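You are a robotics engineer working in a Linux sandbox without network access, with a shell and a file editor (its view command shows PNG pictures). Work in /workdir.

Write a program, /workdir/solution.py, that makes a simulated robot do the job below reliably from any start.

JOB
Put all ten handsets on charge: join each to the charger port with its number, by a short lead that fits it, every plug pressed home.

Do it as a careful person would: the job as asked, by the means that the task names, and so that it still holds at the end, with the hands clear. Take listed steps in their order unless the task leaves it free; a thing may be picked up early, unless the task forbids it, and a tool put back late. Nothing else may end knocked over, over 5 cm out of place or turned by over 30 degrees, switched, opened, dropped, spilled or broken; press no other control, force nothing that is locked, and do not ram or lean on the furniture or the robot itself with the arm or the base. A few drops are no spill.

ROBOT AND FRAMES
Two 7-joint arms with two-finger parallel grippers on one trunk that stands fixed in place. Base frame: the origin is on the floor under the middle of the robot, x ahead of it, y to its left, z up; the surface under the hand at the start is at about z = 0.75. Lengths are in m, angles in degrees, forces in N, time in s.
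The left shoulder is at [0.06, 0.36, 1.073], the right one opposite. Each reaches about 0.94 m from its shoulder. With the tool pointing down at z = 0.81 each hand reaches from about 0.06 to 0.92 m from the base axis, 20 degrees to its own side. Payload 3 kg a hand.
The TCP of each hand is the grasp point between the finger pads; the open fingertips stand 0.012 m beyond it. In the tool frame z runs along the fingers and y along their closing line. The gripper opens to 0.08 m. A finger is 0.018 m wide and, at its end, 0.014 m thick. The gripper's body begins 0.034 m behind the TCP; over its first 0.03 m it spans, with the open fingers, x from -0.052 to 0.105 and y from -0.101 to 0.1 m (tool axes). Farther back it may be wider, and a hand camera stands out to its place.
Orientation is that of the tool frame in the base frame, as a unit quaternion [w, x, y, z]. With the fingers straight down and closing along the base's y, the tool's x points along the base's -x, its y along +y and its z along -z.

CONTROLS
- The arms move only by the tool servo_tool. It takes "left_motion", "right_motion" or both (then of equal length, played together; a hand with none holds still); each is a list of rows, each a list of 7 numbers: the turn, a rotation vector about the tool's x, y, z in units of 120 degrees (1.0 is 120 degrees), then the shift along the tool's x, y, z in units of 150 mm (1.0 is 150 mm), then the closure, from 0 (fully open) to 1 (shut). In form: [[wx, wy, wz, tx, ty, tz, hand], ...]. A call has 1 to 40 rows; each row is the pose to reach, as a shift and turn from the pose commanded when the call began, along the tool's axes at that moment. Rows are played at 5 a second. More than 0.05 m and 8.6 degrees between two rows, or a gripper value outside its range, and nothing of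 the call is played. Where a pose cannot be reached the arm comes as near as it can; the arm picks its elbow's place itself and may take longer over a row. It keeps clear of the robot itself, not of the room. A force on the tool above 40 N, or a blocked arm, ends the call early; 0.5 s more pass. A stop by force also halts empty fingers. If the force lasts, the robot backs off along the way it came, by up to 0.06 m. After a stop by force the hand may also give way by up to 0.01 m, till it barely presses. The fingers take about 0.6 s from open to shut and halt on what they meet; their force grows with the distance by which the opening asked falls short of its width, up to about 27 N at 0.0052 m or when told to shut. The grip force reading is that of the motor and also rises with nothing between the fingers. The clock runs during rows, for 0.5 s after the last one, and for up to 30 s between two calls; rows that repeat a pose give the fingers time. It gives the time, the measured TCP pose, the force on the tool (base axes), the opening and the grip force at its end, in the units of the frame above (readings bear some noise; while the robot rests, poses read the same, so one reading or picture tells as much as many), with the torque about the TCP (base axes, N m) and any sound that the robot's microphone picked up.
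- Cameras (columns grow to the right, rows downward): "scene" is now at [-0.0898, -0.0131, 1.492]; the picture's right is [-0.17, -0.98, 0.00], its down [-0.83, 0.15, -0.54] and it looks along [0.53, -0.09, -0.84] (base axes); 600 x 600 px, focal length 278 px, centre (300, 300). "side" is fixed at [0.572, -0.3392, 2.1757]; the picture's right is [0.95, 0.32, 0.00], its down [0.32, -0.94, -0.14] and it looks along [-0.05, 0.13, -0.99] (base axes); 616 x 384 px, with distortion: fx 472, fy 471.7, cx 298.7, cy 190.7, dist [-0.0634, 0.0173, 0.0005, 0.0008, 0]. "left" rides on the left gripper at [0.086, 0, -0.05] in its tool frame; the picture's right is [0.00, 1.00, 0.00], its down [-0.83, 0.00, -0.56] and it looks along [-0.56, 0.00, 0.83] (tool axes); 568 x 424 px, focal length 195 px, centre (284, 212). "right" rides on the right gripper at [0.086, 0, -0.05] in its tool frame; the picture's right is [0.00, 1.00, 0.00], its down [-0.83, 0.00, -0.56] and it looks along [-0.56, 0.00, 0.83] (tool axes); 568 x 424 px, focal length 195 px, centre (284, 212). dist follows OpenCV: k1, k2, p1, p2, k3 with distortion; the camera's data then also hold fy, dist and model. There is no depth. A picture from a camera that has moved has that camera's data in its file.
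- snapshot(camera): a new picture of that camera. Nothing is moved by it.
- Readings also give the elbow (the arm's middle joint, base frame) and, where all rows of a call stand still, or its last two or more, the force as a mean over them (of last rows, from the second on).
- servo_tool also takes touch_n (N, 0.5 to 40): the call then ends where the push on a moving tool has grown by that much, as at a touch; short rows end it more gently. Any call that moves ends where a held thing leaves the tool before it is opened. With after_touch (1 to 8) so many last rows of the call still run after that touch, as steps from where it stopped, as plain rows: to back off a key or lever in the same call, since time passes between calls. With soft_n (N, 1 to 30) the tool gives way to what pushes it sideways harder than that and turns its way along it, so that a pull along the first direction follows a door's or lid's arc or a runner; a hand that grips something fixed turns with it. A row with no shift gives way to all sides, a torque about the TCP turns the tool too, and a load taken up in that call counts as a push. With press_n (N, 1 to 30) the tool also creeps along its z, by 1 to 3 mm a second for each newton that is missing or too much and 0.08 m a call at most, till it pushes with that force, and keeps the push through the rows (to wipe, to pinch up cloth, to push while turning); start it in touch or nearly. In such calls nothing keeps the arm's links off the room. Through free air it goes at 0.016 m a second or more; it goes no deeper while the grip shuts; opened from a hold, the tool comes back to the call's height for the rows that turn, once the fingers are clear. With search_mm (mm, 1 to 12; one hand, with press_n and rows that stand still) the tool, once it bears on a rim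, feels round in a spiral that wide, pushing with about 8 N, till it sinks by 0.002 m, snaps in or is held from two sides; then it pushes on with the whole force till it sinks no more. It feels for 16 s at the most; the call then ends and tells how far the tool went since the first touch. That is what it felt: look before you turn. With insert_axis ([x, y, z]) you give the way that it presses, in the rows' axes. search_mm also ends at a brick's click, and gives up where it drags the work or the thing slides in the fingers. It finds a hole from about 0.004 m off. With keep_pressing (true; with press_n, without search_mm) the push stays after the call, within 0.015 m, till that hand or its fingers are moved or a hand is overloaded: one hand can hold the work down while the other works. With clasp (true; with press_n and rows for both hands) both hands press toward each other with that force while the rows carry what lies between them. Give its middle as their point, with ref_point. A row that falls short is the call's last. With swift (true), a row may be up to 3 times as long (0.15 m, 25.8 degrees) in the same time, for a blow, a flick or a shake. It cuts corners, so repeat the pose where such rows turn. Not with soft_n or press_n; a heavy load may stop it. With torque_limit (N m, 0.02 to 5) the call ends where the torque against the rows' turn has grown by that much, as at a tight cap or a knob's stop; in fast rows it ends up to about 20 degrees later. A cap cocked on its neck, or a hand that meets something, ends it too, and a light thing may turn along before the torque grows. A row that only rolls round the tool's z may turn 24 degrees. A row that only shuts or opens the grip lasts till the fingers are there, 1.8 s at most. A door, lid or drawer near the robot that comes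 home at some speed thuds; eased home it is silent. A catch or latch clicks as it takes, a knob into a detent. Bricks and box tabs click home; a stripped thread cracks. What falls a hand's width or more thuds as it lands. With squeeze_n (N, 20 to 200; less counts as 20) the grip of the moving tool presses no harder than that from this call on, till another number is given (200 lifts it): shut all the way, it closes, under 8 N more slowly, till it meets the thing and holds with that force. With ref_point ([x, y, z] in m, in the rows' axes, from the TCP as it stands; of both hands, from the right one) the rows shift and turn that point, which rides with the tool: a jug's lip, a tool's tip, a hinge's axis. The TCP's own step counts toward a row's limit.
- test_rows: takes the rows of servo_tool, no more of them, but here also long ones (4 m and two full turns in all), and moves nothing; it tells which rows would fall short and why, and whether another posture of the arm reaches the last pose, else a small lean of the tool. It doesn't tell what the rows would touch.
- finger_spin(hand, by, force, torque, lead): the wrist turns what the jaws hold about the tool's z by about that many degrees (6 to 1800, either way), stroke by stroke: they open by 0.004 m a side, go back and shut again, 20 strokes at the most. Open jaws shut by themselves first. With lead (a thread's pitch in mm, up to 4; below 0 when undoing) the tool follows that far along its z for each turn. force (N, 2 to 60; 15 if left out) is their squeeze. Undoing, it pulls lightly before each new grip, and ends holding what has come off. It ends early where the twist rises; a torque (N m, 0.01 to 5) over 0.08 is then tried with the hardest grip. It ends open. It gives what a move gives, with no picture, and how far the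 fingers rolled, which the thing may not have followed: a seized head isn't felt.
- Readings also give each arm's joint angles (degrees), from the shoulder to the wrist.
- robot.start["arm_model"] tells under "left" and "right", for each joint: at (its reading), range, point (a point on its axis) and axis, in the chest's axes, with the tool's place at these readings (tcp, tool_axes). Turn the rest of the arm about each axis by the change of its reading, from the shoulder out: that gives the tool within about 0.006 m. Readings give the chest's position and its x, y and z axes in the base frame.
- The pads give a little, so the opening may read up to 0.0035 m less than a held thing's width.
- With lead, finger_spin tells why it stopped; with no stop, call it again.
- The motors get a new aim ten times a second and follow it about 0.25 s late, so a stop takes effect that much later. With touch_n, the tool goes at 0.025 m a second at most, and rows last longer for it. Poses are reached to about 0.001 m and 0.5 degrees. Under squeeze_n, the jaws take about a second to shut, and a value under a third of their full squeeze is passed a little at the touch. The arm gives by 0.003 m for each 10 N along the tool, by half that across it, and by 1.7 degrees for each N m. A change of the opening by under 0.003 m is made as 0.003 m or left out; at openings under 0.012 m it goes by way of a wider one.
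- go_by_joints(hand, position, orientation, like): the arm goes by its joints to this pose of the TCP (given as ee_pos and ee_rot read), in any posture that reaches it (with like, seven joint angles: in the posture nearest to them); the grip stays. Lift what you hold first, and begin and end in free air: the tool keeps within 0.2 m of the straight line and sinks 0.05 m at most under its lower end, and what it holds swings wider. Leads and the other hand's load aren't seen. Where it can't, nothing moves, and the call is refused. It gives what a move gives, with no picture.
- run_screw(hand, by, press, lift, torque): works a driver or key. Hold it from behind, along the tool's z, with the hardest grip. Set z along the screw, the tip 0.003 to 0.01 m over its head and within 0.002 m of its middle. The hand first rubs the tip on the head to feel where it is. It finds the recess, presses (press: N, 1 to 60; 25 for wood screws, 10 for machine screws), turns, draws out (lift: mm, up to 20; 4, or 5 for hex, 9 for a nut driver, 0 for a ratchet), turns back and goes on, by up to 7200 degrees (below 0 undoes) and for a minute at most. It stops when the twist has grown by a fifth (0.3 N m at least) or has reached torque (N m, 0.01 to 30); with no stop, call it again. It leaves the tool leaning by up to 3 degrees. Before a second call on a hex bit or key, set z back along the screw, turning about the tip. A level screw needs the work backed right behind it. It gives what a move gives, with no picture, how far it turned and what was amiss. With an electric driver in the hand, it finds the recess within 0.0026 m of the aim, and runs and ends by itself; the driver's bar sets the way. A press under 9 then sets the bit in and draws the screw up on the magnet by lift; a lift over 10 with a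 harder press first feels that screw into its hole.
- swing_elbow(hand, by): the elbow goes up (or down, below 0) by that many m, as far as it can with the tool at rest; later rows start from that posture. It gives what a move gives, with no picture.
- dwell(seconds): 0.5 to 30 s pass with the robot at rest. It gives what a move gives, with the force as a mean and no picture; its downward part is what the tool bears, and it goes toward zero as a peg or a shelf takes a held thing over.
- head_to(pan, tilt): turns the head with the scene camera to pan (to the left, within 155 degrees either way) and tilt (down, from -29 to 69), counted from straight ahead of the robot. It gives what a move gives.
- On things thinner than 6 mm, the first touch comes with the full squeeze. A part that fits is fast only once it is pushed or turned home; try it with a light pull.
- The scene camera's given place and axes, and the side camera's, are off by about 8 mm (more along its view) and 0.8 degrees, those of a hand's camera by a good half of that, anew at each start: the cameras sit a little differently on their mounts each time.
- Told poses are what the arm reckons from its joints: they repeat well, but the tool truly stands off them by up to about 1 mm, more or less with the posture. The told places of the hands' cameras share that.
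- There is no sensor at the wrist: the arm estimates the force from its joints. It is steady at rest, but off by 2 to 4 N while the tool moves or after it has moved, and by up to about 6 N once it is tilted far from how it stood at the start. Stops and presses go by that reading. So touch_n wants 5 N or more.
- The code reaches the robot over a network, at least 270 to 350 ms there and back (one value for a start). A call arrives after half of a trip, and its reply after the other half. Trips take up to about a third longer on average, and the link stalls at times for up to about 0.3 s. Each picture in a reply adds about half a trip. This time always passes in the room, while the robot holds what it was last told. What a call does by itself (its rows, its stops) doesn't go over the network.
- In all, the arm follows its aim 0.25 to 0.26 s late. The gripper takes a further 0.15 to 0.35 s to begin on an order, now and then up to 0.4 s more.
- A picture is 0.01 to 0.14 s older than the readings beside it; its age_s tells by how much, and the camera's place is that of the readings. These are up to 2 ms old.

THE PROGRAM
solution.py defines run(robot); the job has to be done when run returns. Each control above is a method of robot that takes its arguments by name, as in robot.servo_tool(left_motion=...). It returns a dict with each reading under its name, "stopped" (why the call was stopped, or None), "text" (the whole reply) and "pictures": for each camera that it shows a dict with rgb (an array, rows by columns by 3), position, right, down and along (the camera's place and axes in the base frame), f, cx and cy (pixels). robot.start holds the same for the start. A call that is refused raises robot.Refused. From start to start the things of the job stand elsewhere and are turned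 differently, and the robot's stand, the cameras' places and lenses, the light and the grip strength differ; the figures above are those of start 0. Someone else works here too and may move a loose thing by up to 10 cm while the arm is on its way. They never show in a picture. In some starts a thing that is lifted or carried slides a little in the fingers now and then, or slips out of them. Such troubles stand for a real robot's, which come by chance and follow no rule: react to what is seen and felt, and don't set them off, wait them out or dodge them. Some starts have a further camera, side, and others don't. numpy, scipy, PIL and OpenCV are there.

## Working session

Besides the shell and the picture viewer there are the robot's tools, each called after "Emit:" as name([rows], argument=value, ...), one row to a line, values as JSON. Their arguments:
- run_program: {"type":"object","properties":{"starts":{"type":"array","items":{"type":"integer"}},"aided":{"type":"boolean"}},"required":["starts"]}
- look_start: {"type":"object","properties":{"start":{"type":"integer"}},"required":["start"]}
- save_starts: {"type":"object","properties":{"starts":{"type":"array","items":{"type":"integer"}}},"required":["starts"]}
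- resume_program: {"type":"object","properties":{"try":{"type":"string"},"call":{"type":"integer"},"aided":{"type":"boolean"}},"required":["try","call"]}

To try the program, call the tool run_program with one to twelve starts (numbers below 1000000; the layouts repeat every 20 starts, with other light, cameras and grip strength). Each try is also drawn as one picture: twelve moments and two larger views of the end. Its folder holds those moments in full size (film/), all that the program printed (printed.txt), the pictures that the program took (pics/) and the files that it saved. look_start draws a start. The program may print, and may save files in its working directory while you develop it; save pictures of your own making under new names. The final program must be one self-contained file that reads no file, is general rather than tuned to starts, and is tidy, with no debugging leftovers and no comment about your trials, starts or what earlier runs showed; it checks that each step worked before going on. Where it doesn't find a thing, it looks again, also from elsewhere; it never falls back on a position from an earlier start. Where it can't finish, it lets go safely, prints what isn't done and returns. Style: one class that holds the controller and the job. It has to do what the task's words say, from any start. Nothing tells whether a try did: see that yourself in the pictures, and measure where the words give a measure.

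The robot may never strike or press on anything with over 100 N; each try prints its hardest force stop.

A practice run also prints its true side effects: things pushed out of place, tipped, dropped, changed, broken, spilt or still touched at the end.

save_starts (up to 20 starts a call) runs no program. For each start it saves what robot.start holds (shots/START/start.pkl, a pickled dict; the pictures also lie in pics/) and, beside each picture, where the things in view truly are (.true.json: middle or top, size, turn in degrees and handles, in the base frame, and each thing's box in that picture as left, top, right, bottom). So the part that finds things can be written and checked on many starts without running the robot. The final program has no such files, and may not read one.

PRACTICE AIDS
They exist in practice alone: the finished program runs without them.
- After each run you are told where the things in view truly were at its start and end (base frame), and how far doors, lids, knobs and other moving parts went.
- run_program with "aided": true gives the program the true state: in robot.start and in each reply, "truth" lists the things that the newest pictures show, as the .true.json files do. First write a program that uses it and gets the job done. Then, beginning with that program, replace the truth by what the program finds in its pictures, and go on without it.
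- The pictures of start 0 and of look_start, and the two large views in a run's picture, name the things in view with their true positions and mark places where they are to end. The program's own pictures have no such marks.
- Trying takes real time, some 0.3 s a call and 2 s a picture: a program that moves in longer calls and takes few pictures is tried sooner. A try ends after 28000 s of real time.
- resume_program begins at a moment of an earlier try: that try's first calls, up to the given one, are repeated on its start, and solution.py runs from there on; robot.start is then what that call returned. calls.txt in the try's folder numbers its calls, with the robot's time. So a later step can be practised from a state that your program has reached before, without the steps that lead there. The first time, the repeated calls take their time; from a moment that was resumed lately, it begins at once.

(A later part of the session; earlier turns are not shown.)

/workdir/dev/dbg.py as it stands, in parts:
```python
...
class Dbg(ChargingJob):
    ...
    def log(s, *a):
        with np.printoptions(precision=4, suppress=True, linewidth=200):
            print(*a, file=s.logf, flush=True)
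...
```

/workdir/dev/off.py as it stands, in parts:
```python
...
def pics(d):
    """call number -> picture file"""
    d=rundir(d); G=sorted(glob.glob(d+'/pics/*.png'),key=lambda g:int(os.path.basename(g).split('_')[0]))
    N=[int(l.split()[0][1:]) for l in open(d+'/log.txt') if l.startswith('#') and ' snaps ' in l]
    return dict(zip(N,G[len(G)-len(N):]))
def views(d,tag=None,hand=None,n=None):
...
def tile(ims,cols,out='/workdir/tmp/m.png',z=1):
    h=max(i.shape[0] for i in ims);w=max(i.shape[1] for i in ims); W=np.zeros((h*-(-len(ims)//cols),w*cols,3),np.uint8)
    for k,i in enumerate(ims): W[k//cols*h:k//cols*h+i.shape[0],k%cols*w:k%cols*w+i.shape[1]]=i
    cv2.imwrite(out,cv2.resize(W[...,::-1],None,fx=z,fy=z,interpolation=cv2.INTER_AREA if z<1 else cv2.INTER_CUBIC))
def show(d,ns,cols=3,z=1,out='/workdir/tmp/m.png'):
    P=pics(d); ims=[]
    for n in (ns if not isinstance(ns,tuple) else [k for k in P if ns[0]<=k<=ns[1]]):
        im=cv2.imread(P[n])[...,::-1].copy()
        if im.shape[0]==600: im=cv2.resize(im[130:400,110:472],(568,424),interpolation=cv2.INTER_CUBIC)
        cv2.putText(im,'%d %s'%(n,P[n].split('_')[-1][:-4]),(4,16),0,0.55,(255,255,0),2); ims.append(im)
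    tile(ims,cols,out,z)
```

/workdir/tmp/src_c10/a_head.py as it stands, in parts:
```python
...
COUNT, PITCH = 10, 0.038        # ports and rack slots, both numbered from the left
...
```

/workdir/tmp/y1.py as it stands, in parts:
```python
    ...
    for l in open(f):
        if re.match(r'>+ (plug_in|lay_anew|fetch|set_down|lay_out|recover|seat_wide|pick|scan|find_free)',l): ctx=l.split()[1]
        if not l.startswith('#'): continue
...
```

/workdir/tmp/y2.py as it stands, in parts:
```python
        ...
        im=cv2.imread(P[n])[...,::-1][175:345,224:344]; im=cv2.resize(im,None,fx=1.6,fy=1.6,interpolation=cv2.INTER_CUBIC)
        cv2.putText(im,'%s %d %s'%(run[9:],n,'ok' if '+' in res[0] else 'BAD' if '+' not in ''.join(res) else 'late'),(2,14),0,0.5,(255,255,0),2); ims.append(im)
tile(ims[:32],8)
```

View /workdir/tmp/m.png

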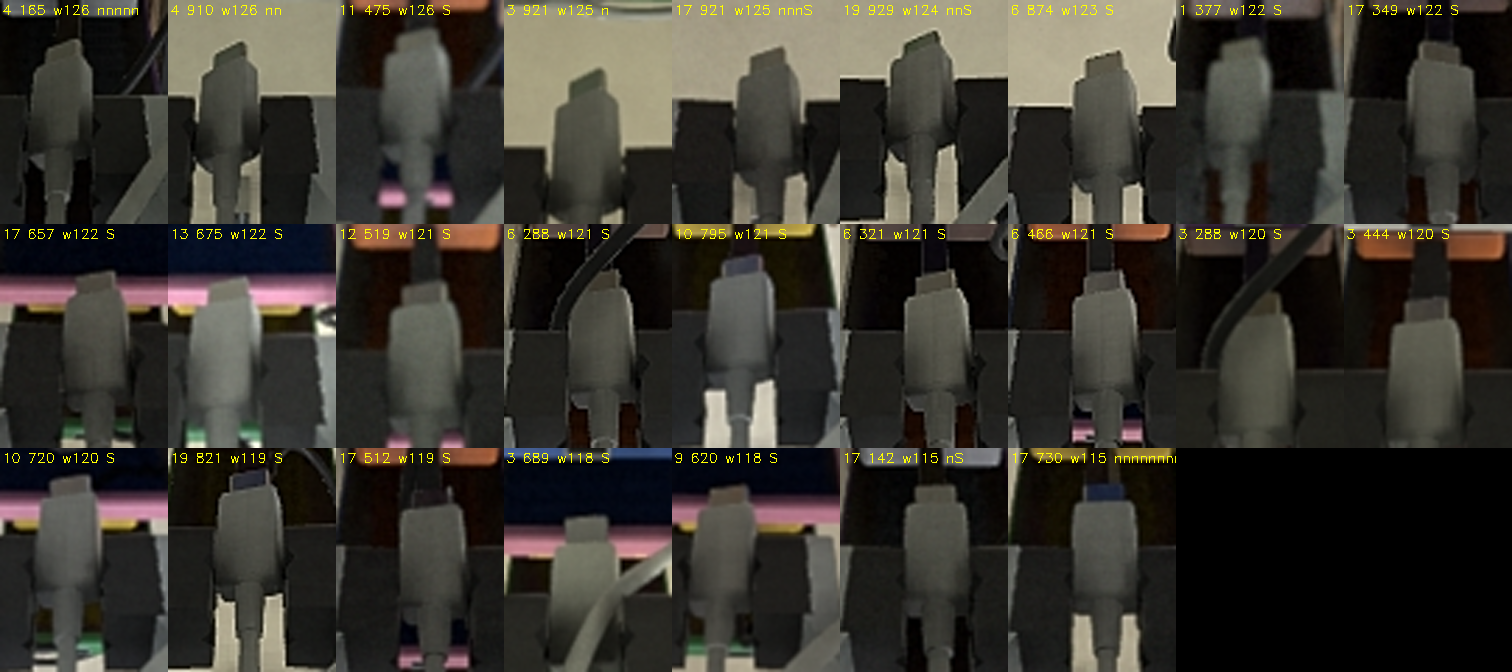

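```bash
cd /workdir; dev/lg.sh 029_start4 100 | sed -n '/^6[0-9][0-9] /,$p' | head -20; sed -n '/^#764 /,/^#778 /p' runs/029_start4/log.txt | cut -c1-230; python3 - <<'E'
exec(open('/workdir/dev/off.py').read())
show('029_start4',(693,800),3,0.9)
E
```

```text
608 pick [right <w wide 0.91 (0.308,-0.062) 278 c23> w151 w073 [802.6+]
634 pick [left <w white 0.79 (0.346,0.066) 87 c44> w121 w111 [913.8 1,-13,-20] [914.5 -1,-4,-0] [915.0 -5,0,0]
662 !!! press_home the plug did not go home
663 set_down [right <slot 4>]
675 pick [left <w white edge 0.83 (0.316,0.071) 67 c41> w061 w060 [930.9 -0,-3,-2] [R928.8] [928.3 0,-3,-3] [R925.6+]
707 wide [<slot 3>]
715 fetch [<w wide 0.79 (0.628,0.059) 271 c56> right]
726 fetch [<w wide 0.85 (0.596,0.111) 311 c56> right]
737 fetch [<w wide 0.81 (0.568,0.155) 304 c56> right]
752 pick [right <w wide 0.93 (0.308,-0.032) 270 c54> w151 w073 [801.8+]
   #774  p=[0.3775, -0.0584, 0.9326] w=0.0264 F=[1.7, 1.4, -0.2]  heard: pop
778 pick [left <w white 0.83 (0.325,0.111) 96 c44> w109 w112 [929.2 -3,-2,-4] [R924.1+]
804 wide [<slot 1>]
820 fetch [<w wide 0.90 (0.530,-0.444) 76 c56> right]
833 fetch [<w wide 0.83 (0.487,-0.446) 72 c44> right]
850 pick [right <w wide 0.91 (0.306,0.012) 258 c49> w151 w073 [802.8+]
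875 lay_out [<slot 1> <w white 0.79 (0.318,0.142) 86 c23>]
892 pick [left <w white 0.80 (0.326,0.111) 98 c25> w122 w126 [932.1 -2,-1,-5] [R930.9]
916 !!! press_home the plug has slipped
917 set_down [right <slot 1>]
#764 t=1788.6 r=2105 servo left_=1 | p=[0.3526, -0.0141, 1.0766] w=0.0073 F=[0.3, 0.5, 0.8] q=[78, -23, -16, 157, 62, -5, 4] 
#765 t=1790.0 r=2108 servo right=1 | p=[0.3575, -0.0374, 1.0654] w=0.0321 F=[-1.3, 2.3, 0.8] q=[60, -30, -17, 157, 53, 29, -90] 
#766 t=1792.0 r=2111 servo right=6 | p=[0.358, -0.0981, 1.1704] w=0.0321 F=[-1.6, 2.0, 0.1] q=[45, -44, -14, 153, 36, 49, -76] 
#767 t=1794.5 r=2115 go_by hand=right | p=[0.36, -0.3999, 1.4] w=0.0321 F=[-1.6, -0.5, 0.9] q=[-5, -34, -2, 101, -1, 113, -56] 
<< hand_over None [<held wide face [0.0034 0.     0.0238] w 0.0073> None]
>> seat_wide [left <slot 3>]
#768 t=1796.9 r=2119 servo left_=6 | p=[0.3385, 0.1014, 1.0534] w=0.0073 F=[-0.5, 0.3, -1.3] q=[21, -36, 24, 155, 9, 51, 36] 
#769 t=1801.0 r=2126 servo left_=16 | p=[0.4258, -0.059, 0.8222] w=0.0073 F=[0.7, 1.4, 0.4] q=[4, 34, 45, 126, -77, 37, 108] 
>>> press_home [left [ 0.4321 -0.0587  0.779 ] 180]
#770 t=1801.0 r=2128 snaps camer=left 
#771 t=1802.5 r=2131 servo left_=1 | p=[0.4275, -0.0581, 0.8166] w=0.0073 F=[1.1, 1.2, 0.3] q=[4, 35, 44, 126, -78, 37, 108] 
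#772 t=1807.4 r=2144 servo left_=10 press=20 searc=5 | p=[0.4266, -0.0582, 0.8018] w=0.0073 F=[0.5, 0.8, 0.7] q=[6, 36, 42, 125, -81, 37, 111] STOP  10 (left hand): sank the left : [-0.0008, 0.0, -0.0079] heard: snap
#773 t=1808.8 r=2147 servo left_=1 | p=[0.4266, -0.0582, 0.8019] w=0.0264 F=[0.2, 1.0, 0.6] q=[7, 36, 42, 125, -81, 37, 111] 
#774 t=1811.4 r=2153 servo left_=9 | p=[0.3775, -0.0584, 0.9326] w=0.0264 F=[1.7, 1.4, -0.2] q=[-8, 12, 63, 136, -50, 36, 94]  heard: pop
> plug_in_small [<slot 3>]
>> find_free_end [<slot 3>]
#775 t=1814.1 r=2155 servo left_=9 | p=[0.3753, 0.0398, 1.061] w=0.0323 F=[-2.0, 1.4, -2.4] q=[0, -10, 38, 127, 18, 78, 31] 
#776 t=1816.0 r=2156 go_by hand=left | p=[0.3754, 0.0398, 1.0615] w=0.0323 F=[-1.7, 0.7, -2.9] q=[30, -8, 10, 127, 14, 76, 34] 
#777 t=1817.5 r=2157 servo left_=3 | p=[0.3757, 0.0408, 0.9533] w=0.0323 F=[-2.2, 1.2, -1.7] q=[30, 1, 10, 134, 15, 61, 32] 
#778 t=1817.5 r=2158 snaps camer=left 
```

View /workdir/tmp/m.png

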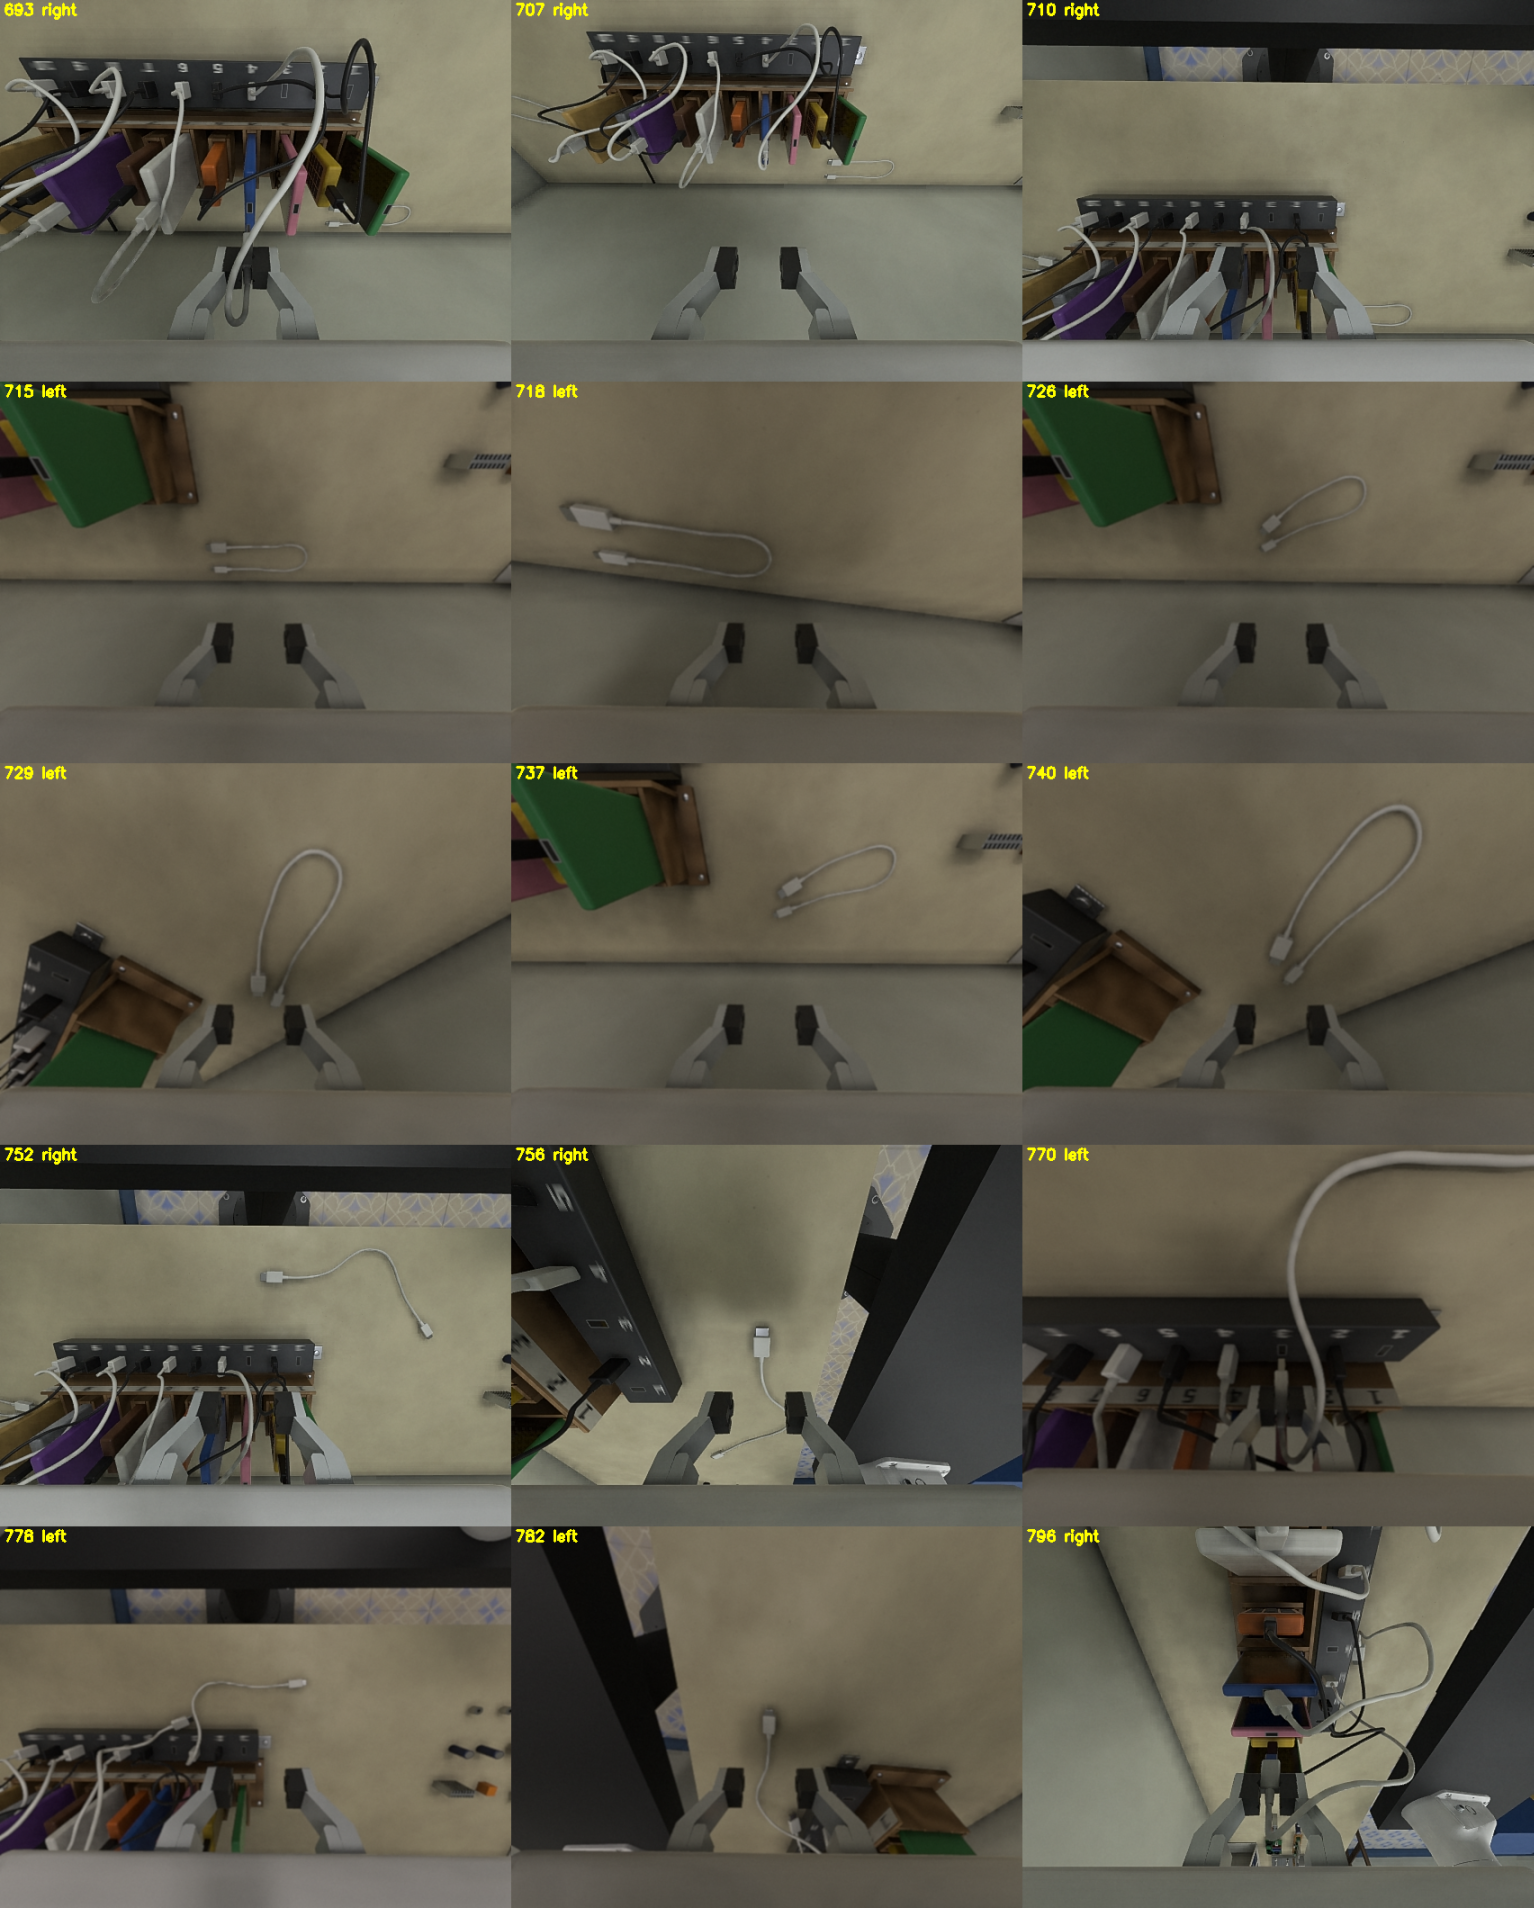

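```bash
cd /workdir; python3 - <<'E'
exec(open('/workdir/dev/off.py').read())
P=pics('029_start4'); im=cv2.imread(P[770])[...,::-1][215:385,164:404].astype(np.float32); im=(255*(im/im.max())**0.6).astype(np.uint8)
a=cv2.resize(im,None,fx=3.5,fy=3.5,interpolation=cv2.INTER_CUBIC)
im=cv2.imread(P[778])[...,::-1][170:340,20:260].astype(np.float32); im=(255*(im/im.max())**0.8).astype(np.uint8)
tile([a,cv2.resize(im,None,fx=3.5,fy=3.5,interpolation=cv2.INTER_CUBIC)],2,z=0.85)
for v in views('029_start4',n=[756,778,782]):
    print(v.n,[(t['name'][:8],t['centre'],t.get('tilt'),t.get('corners')) for t in v.truth if t['centre'][1]>-0.14])
E
```

```text
756 [('short wh', [0.306, 0.119, 0.752], None, [[0.375, 0.216, 0.753], [0.375, 0.216, 0.753], [0.309, -0.001, 0.756], [0.309, -0.001, 0.756]]), ('wide whi', [0.308, -0.021, 0.755], 86, None), ('narrow w', [0.388, 0.227, 0.753], 90, None), ('short wh', [0.443, -0.078, 0.902], None, [[0.517, -0.096, 0.947], [0.402, -0.058, 0.912], [0.399, -0.065, 0.889], [0.51, -0.102, 0.952]]), ('wide whi', [0.432, -0.096, 0.79], 0, None), ('narrow w', [0.511, -0.096, 0.915], 11, None), ('short bl', [0.446, -0.03, 0.883], None, [[0.508, -0.02, 0.903], [0.508, -0.019, 0.914], [0.409, -0.047, 0.88], [0.412, -0.058, 0.891]]), ('wide bla', [0.432, -0.02, 0.79], 1, None), ('round-pi', [0.508, -0.02, 0.884], 0, None)]
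778 [('short wh', [0.359, -0.019, 0.777], None, [[0.432, -0.058, 0.809], [0.328, 0.082, 0.754], [0.328, 0.082, 0.754], [0.349, -0.059, 0.774]]), ('wide whi', [0.432, -0.058, 0.789], 0, None), ('narrow w', [0.326, 0.099, 0.754], 90, None), ('short wh', [0.423, -0.111, 0.876], None, [[0.497, -0.095, 0.931], [0.497, -0.095, 0.931], [0.397, -0.105, 0.77], [0.395, -0.133, 0.862]]), ('wide whi', [0.39, -0.088, 0.762], 67, None), ('narrow w', [0.503, -0.096, 0.915], 20, None), ('short bl', [0.446, -0.03, 0.883], None, [[0.508, -0.02, 0.903], [0.508, -0.019, 0.914], [0.409, -0.042, 0.883], [0.413, -0.058, 0.895]]), ('wide bla', [0.432, -0.02, 0.79], 1, None), ('round-pi', [0.508, -0.02, 0.884], 0, None)]
782 [('short wh', [0.359, -0.019, 0.777], None, [[0.432, -0.058, 0.809], [0.328, 0.082, 0.754], [0.328, 0.082, 0.754], [0.349, -0.059, 0.774]]), ('wide whi', [0.432, -0.058, 0.789], 0, None), ('narrow w', [0.326, 0.099, 0.754], 90, None), ('short wh', [0.423, -0.111, 0.876], None, [[0.497, -0.095, 0.931], [0.497, -0.095, 0.931], [0.397, -0.105, 0.77], [0.395, -0.133, 0.862]]), ('wide whi', [0.39, -0.088, 0.762], 67, None), ('narrow w', [0.503, -0.096, 0.915], 20, None), ('short bl', [0.446, -0.03, 0.883], None, [[0.508, -0.02, 0.903], [0.508, -0.019, 0.914], [0.409, -0.042, 0.883], [0.413, -0.058, 0.895]]), ('wide bla', [0.432, -0.02, 0.79], 1, None), ('round-pi', [0.508, -0.02, 0.884], 0, None)]
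```

View /workdir/tmp/m.png

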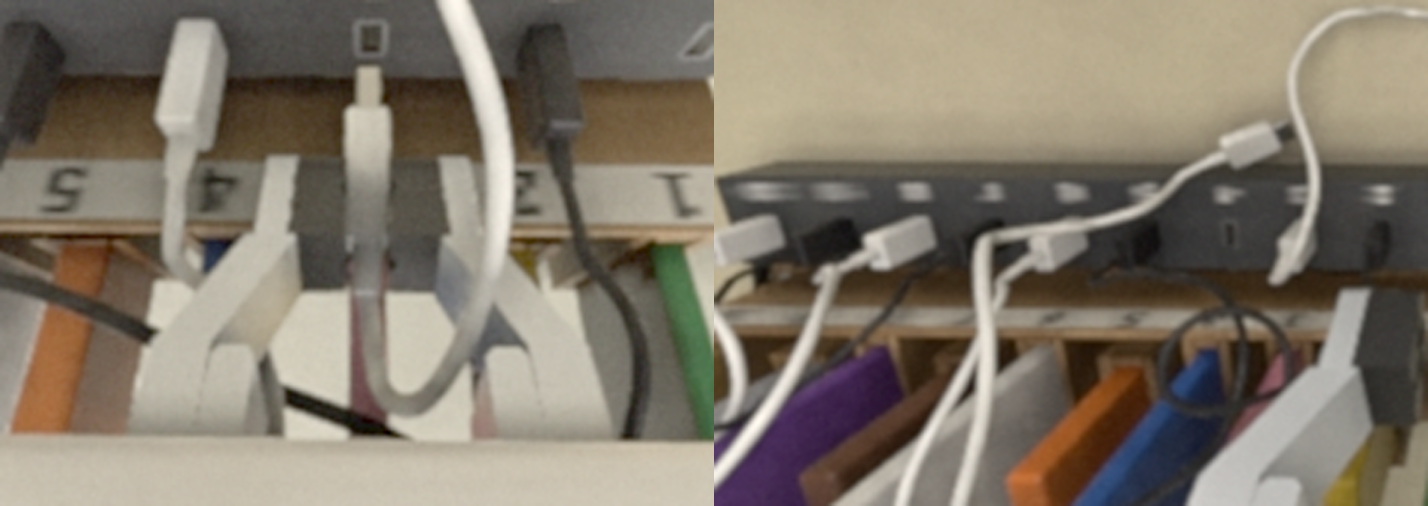

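```bash
cd /workdir; sed -n '/^#693 /,/^#707 /p' runs/029_start4/log.txt | sed 's/ q=\[[^]]*\]//' | cut -c1-230; python3 - <<'E'
exec(open('/workdir/dev/off.py').read())
for d in sorted(glob.glob('runs/02[679]*')):
    seen={}
    for f in sorted(glob.glob(d+'/v*.pkl')):
        v=pickle.load(open(f,'rb'))
        for t in v['truth']:
            if 'plug' in t['name'] and t['centre'][2]>0.785:
                k=(round(5.5-(t['centre'][1]-v['origin'][1])/PITCH),t['name'][0]); r=(round((t['centre'][0]-v['origin'][0])*1000),round(t['centre'][2]*1000),t['tilt'])
                if t['tilt']>3 or k in seen:
                    s=seen.setdefault(k,[])
                    if not s or abs(s[-1][1][2]-r[2])>1: s.append((int(f[-8:-4]),r))
    print(d[5:],{k:s[:5] for k,s in seen.items()})
E
```

```text
#693 t=1605.0 r=1863 snaps camer=right 
#694 t=1607.1 r=1867 servo right=4 | p=[0.5088, -0.0964, 0.9366] w=0.0060 F=[-1.8, 0.2, 0.6] 
#695 t=1624.5 r=1908 servo right=10 press=20 searc=5 | p=[0.5085, -0.099, 0.9309] w=0.0060 F=[0.8, -0.3, 9.9]  the right : [-0.0005, -0.0034, -0.0022]
#696 t=1625.5 r=1910 servo right=1 | p=[0.5081, -0.0994, 0.9311] w=0.0060 F=[0.3, 0.7, 3.2] 
#697 t=1629.4 r=1917 servo right=15 press=22 | p=[0.5104, -0.0983, 0.9288] w=0.0060 F=[1.1, 1.2, 20.9] 
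#698 t=1630.4 r=1919 servo right=1 | p=[0.509, -0.099, 0.9288] w=0.0060 F=[5.7, 2.0, 4.2] 
#699 t=1631.8 r=1922 servo right=3 | p=[0.5078, -0.0995, 0.9412] w=0.0060 F=[-3.3, -1.4, -1.3] 
#700 t=1633.0 r=1923 servo right=2 | p=[0.5066, -0.0966, 0.9365] w=0.0060 F=[-0.6, 0.2, 0.2] 
#701 t=1650.7 r=1963 servo right=10 press=10 searc=5 | p=[0.5072, -0.0991, 0.9283] w=0.0060 F=[1.1, 2.0, 5.2]  the right : [0.0001, -0.0032, -0.0033]
#702 t=1651.7 r=1965 servo right=1 | p=[0.507, -0.0991, 0.9282] w=0.0060 F=[2.5, 3.2, 1.1] 
#703 t=1655.5 r=1974 servo right=15 press=22 | p=[0.5084, -0.0984, 0.9256] w=0.0060 F=[-5.9, 1.0, 19.9]  heard: snap
#704 t=1656.5 r=1976 servo right=1 | p=[0.5082, -0.0989, 0.9258] w=0.0060 F=[-1.1, 2.3, 4.8] 
#705 t=1658.3 r=1979 servo right=1 | p=[0.5081, -0.0989, 0.9259] w=0.0258 F=[-0.3, -0.1, 0.1] 
#706 t=1661.2 r=1982 servo right=10 | p=[0.5067, -0.0998, 1.0647] w=0.0258 F=[0.0, -0.2, -1.1] 
#707 t=1661.2 r=1983 snaps camer=right 
026_start10 {}
026_start13 {(5, 'w'): [(658, (1, 790, 4))]}
026_start6 {}
026_start7 {}
027_start11 {(10, 'n'): [(747, (76, 914, 4))]}
027_start13 {(10, 'n'): [(253, (77, 914, 4)), (375, (77, 914, 2))]}
027_start17 {(10, 'n'): [(170, (76, 915, 4)), (312, (76, 915, 2))]}
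027_start6 {(10, 'n'): [(382, (76, 914, 4))]}
029_start1 {(4, 'n'): [(1004, (77, 914, 7)), (1101, (76, 915, 2))]}
029_start12 {(10, 'n'): [(185, (65, 909, 69)), (297, (63, 909, 67)), (811, (43, 853, 51))], (9, 'n'): [(402, (70, 905, 40)), (740, (68, 901, 42))]}
029_start19 {(1, 'w'): [(877, (-1, 790, 5))]}
029_start3 {(9, 'w'): [(87, (-1, 790, 5)), (113, (-1, 790, 3))], (9, 'n'): [(313, (73, 905, 86))], (10, 'n'): [(426, (66, 904, 88))]}
029_start4 {(4, 'n'): [(710, (79, 915, 11)), (778, (71, 915, 20))]}
029_start9 {(9, 'r'): [(176, (76, 884, 4)), (525, (76, 884, 2))], (10, 'n'): [(497, (76, 914, 5)), (525, (78, 915, 8))], (2, 'w'): [(525, (-1, 790, 4)), (553, (-1, 790, 2))]}
```

```bash
cd /workdir; python3 - <<'E'
exec(open('/workdir/dev/off.py').read())
ims=[]
for d in sorted(glob.glob('runs/02[2679]*')):
    L=open(d+'/log.txt').read().split('\n'); P=pics(d[5:]); last=None
    for i,l in enumerate(L):
        if l.startswith('#'): n=int(l.split()[0][1:])
        if re.match(r'>+ plug_in_wide',l): last=None
        if re.match(r'>+ lay_anew',l):
            ws=[x.split('w=')[1][:6] for x in L[i+1:i+12] if 'w=' in x and float(x.split('w=')[1][:6])<0.02][:2]
            rs=[int(x.split('r=')[1].split()[0]) for x in L[i+1:i+12] if x.startswith('#')]
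            print(d[5:],n,l.split('lay_anew')[1],ws,np.diff(rs)[:7])
            if last is None and d[5:8]!='022':
                k=max(k for k in P if k<=n and P[k].endswith('left.png') and os.path.exists(d+'/v%04d.pkl'%k) and pickle.load(open(d+'/v%04d.pkl'%k,'rb'))['tag']=='find_free_end')
                ks=[q for q in P if k-7<q<=k]; k=ks[0]
                im=cv2.imread(P[k])[...,::-1][60:330,100:480].copy(); cv2.putText(im,'%s %d %s'%(d[5:],k,l.split('<')[1][:7]),(2,14),0,0.5,(255,255,0),2); ims.append(im)
            last=n
tile(ims,4)
E
```

```text
022_start1 162  [<slot 10> -0.115] ['0.0074', '0.0074'] [ 2  6  3 13  5  8  1]
022_start1 489  [<slot 8> -0.115] ['0.0070', '0.0070'] [0 5 4 8 2 5 1]
022_start1 510  [<slot 8> -0.065] ['0.0070', '0.0070'] [ 1  5  4 10  2  5  1]
022_start2 211  [<slot 7> -0.115] ['0.0068', '0.0068'] [ 1  6  3 10  3  7  1]
022_start2 226  [<slot 7> -0.065] ['0.0068', '0.0068'] [1 5 3 7 2 6 1]
022_start2 250  [<slot 7> -0.115] ['0.0068', '0.0068'] [ 1  4  3  8  3 10  2]
022_start2 266  [<slot 7> -0.065] ['0.0068', '0.0068'] [ 1  7  3 14  5 12  2]
022_start2 290  [<slot 7> -0.115] ['0.0068', '0.0068'] [ 2  6  4 13  3  8  2]
022_start2 305  [<slot 7> -0.065] ['0.0065', '0.0065'] [1 5 3 9 3 8 1]
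022_start2 855  [<slot 2> -0.115] ['0.0072', '0.0072'] [1 5 3 9 3 6 1]
022_start2 876  [<slot 2> -0.065] ['0.0068', '0.0068'] [0 5 2 7 2 5 1]
022_start2 912  [<slot 2> -0.115] ['0.0068', '0.0068'] [1 5 1 6 2 4 1]
022_start2 933  [<slot 2> -0.065] ['0.0068', '0.0068'] [0 5 1 6 2 5 1]
022_start2 994  [<slot 2> -0.115] ['0.0068', '0.0068'] [0 5 2 7 3 6 1]
022_start2 1015  [<slot 2> -0.065] ['0.0068', '0.0068'] [0 5 1 8 2 6 1]
022_start4 519  [<slot 5> -0.115] ['0.0078', '0.0077'] [ 1  6  3 10  3  9  1]
022_start4 542  [<slot 5> -0.065] ['0.0075', '0.0070'] [ 1  4  3 10  4  8  1]
026_start13 368  [<slot 5> -0.090] ['0.0085', '0.0082'] [ 1  7  4 10  1  6  1]
026_start7 698  [<slot 5> -0.090] ['0.0081', '0.0079'] [ 2 17 10 25  6 16  3]
029_start1 198  [<slot 10> -0.090] ['0.0074', '0.0074'] [1 6 3 8 2 6 1]
029_start1 613  [<slot 6> -0.090] ['0.0080', '0.0070'] [ 1 11 20 12  3 12  6]
029_start19 554  [<slot 2> -0.115] ['0.0074', '0.0074'] [0 6 3 9 2 6 1]
029_start19 586  [<slot 2> -0.065] ['0.0074', '0.0072'] [1 6 2 9 2 7 1]
029_start3 591  [<slot 4> -0.090] ['0.0077', '0.0088'] [ 1  1 13  5 14  2  8]
029_start3 623  [<slot 4> -0.090] ['0.0080', '0.0080'] [ 1  9 20 20  3  9  2]
029_start3 641  [<slot 4> -0.115] ['0.0077', '0.0080'] [ 2  9  5 17  4 11  2]
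029_start3 968  [<slot 1> -0.115] ['0.0083', '0.0088'] [ 1  9  5 17  3 13  2]
```

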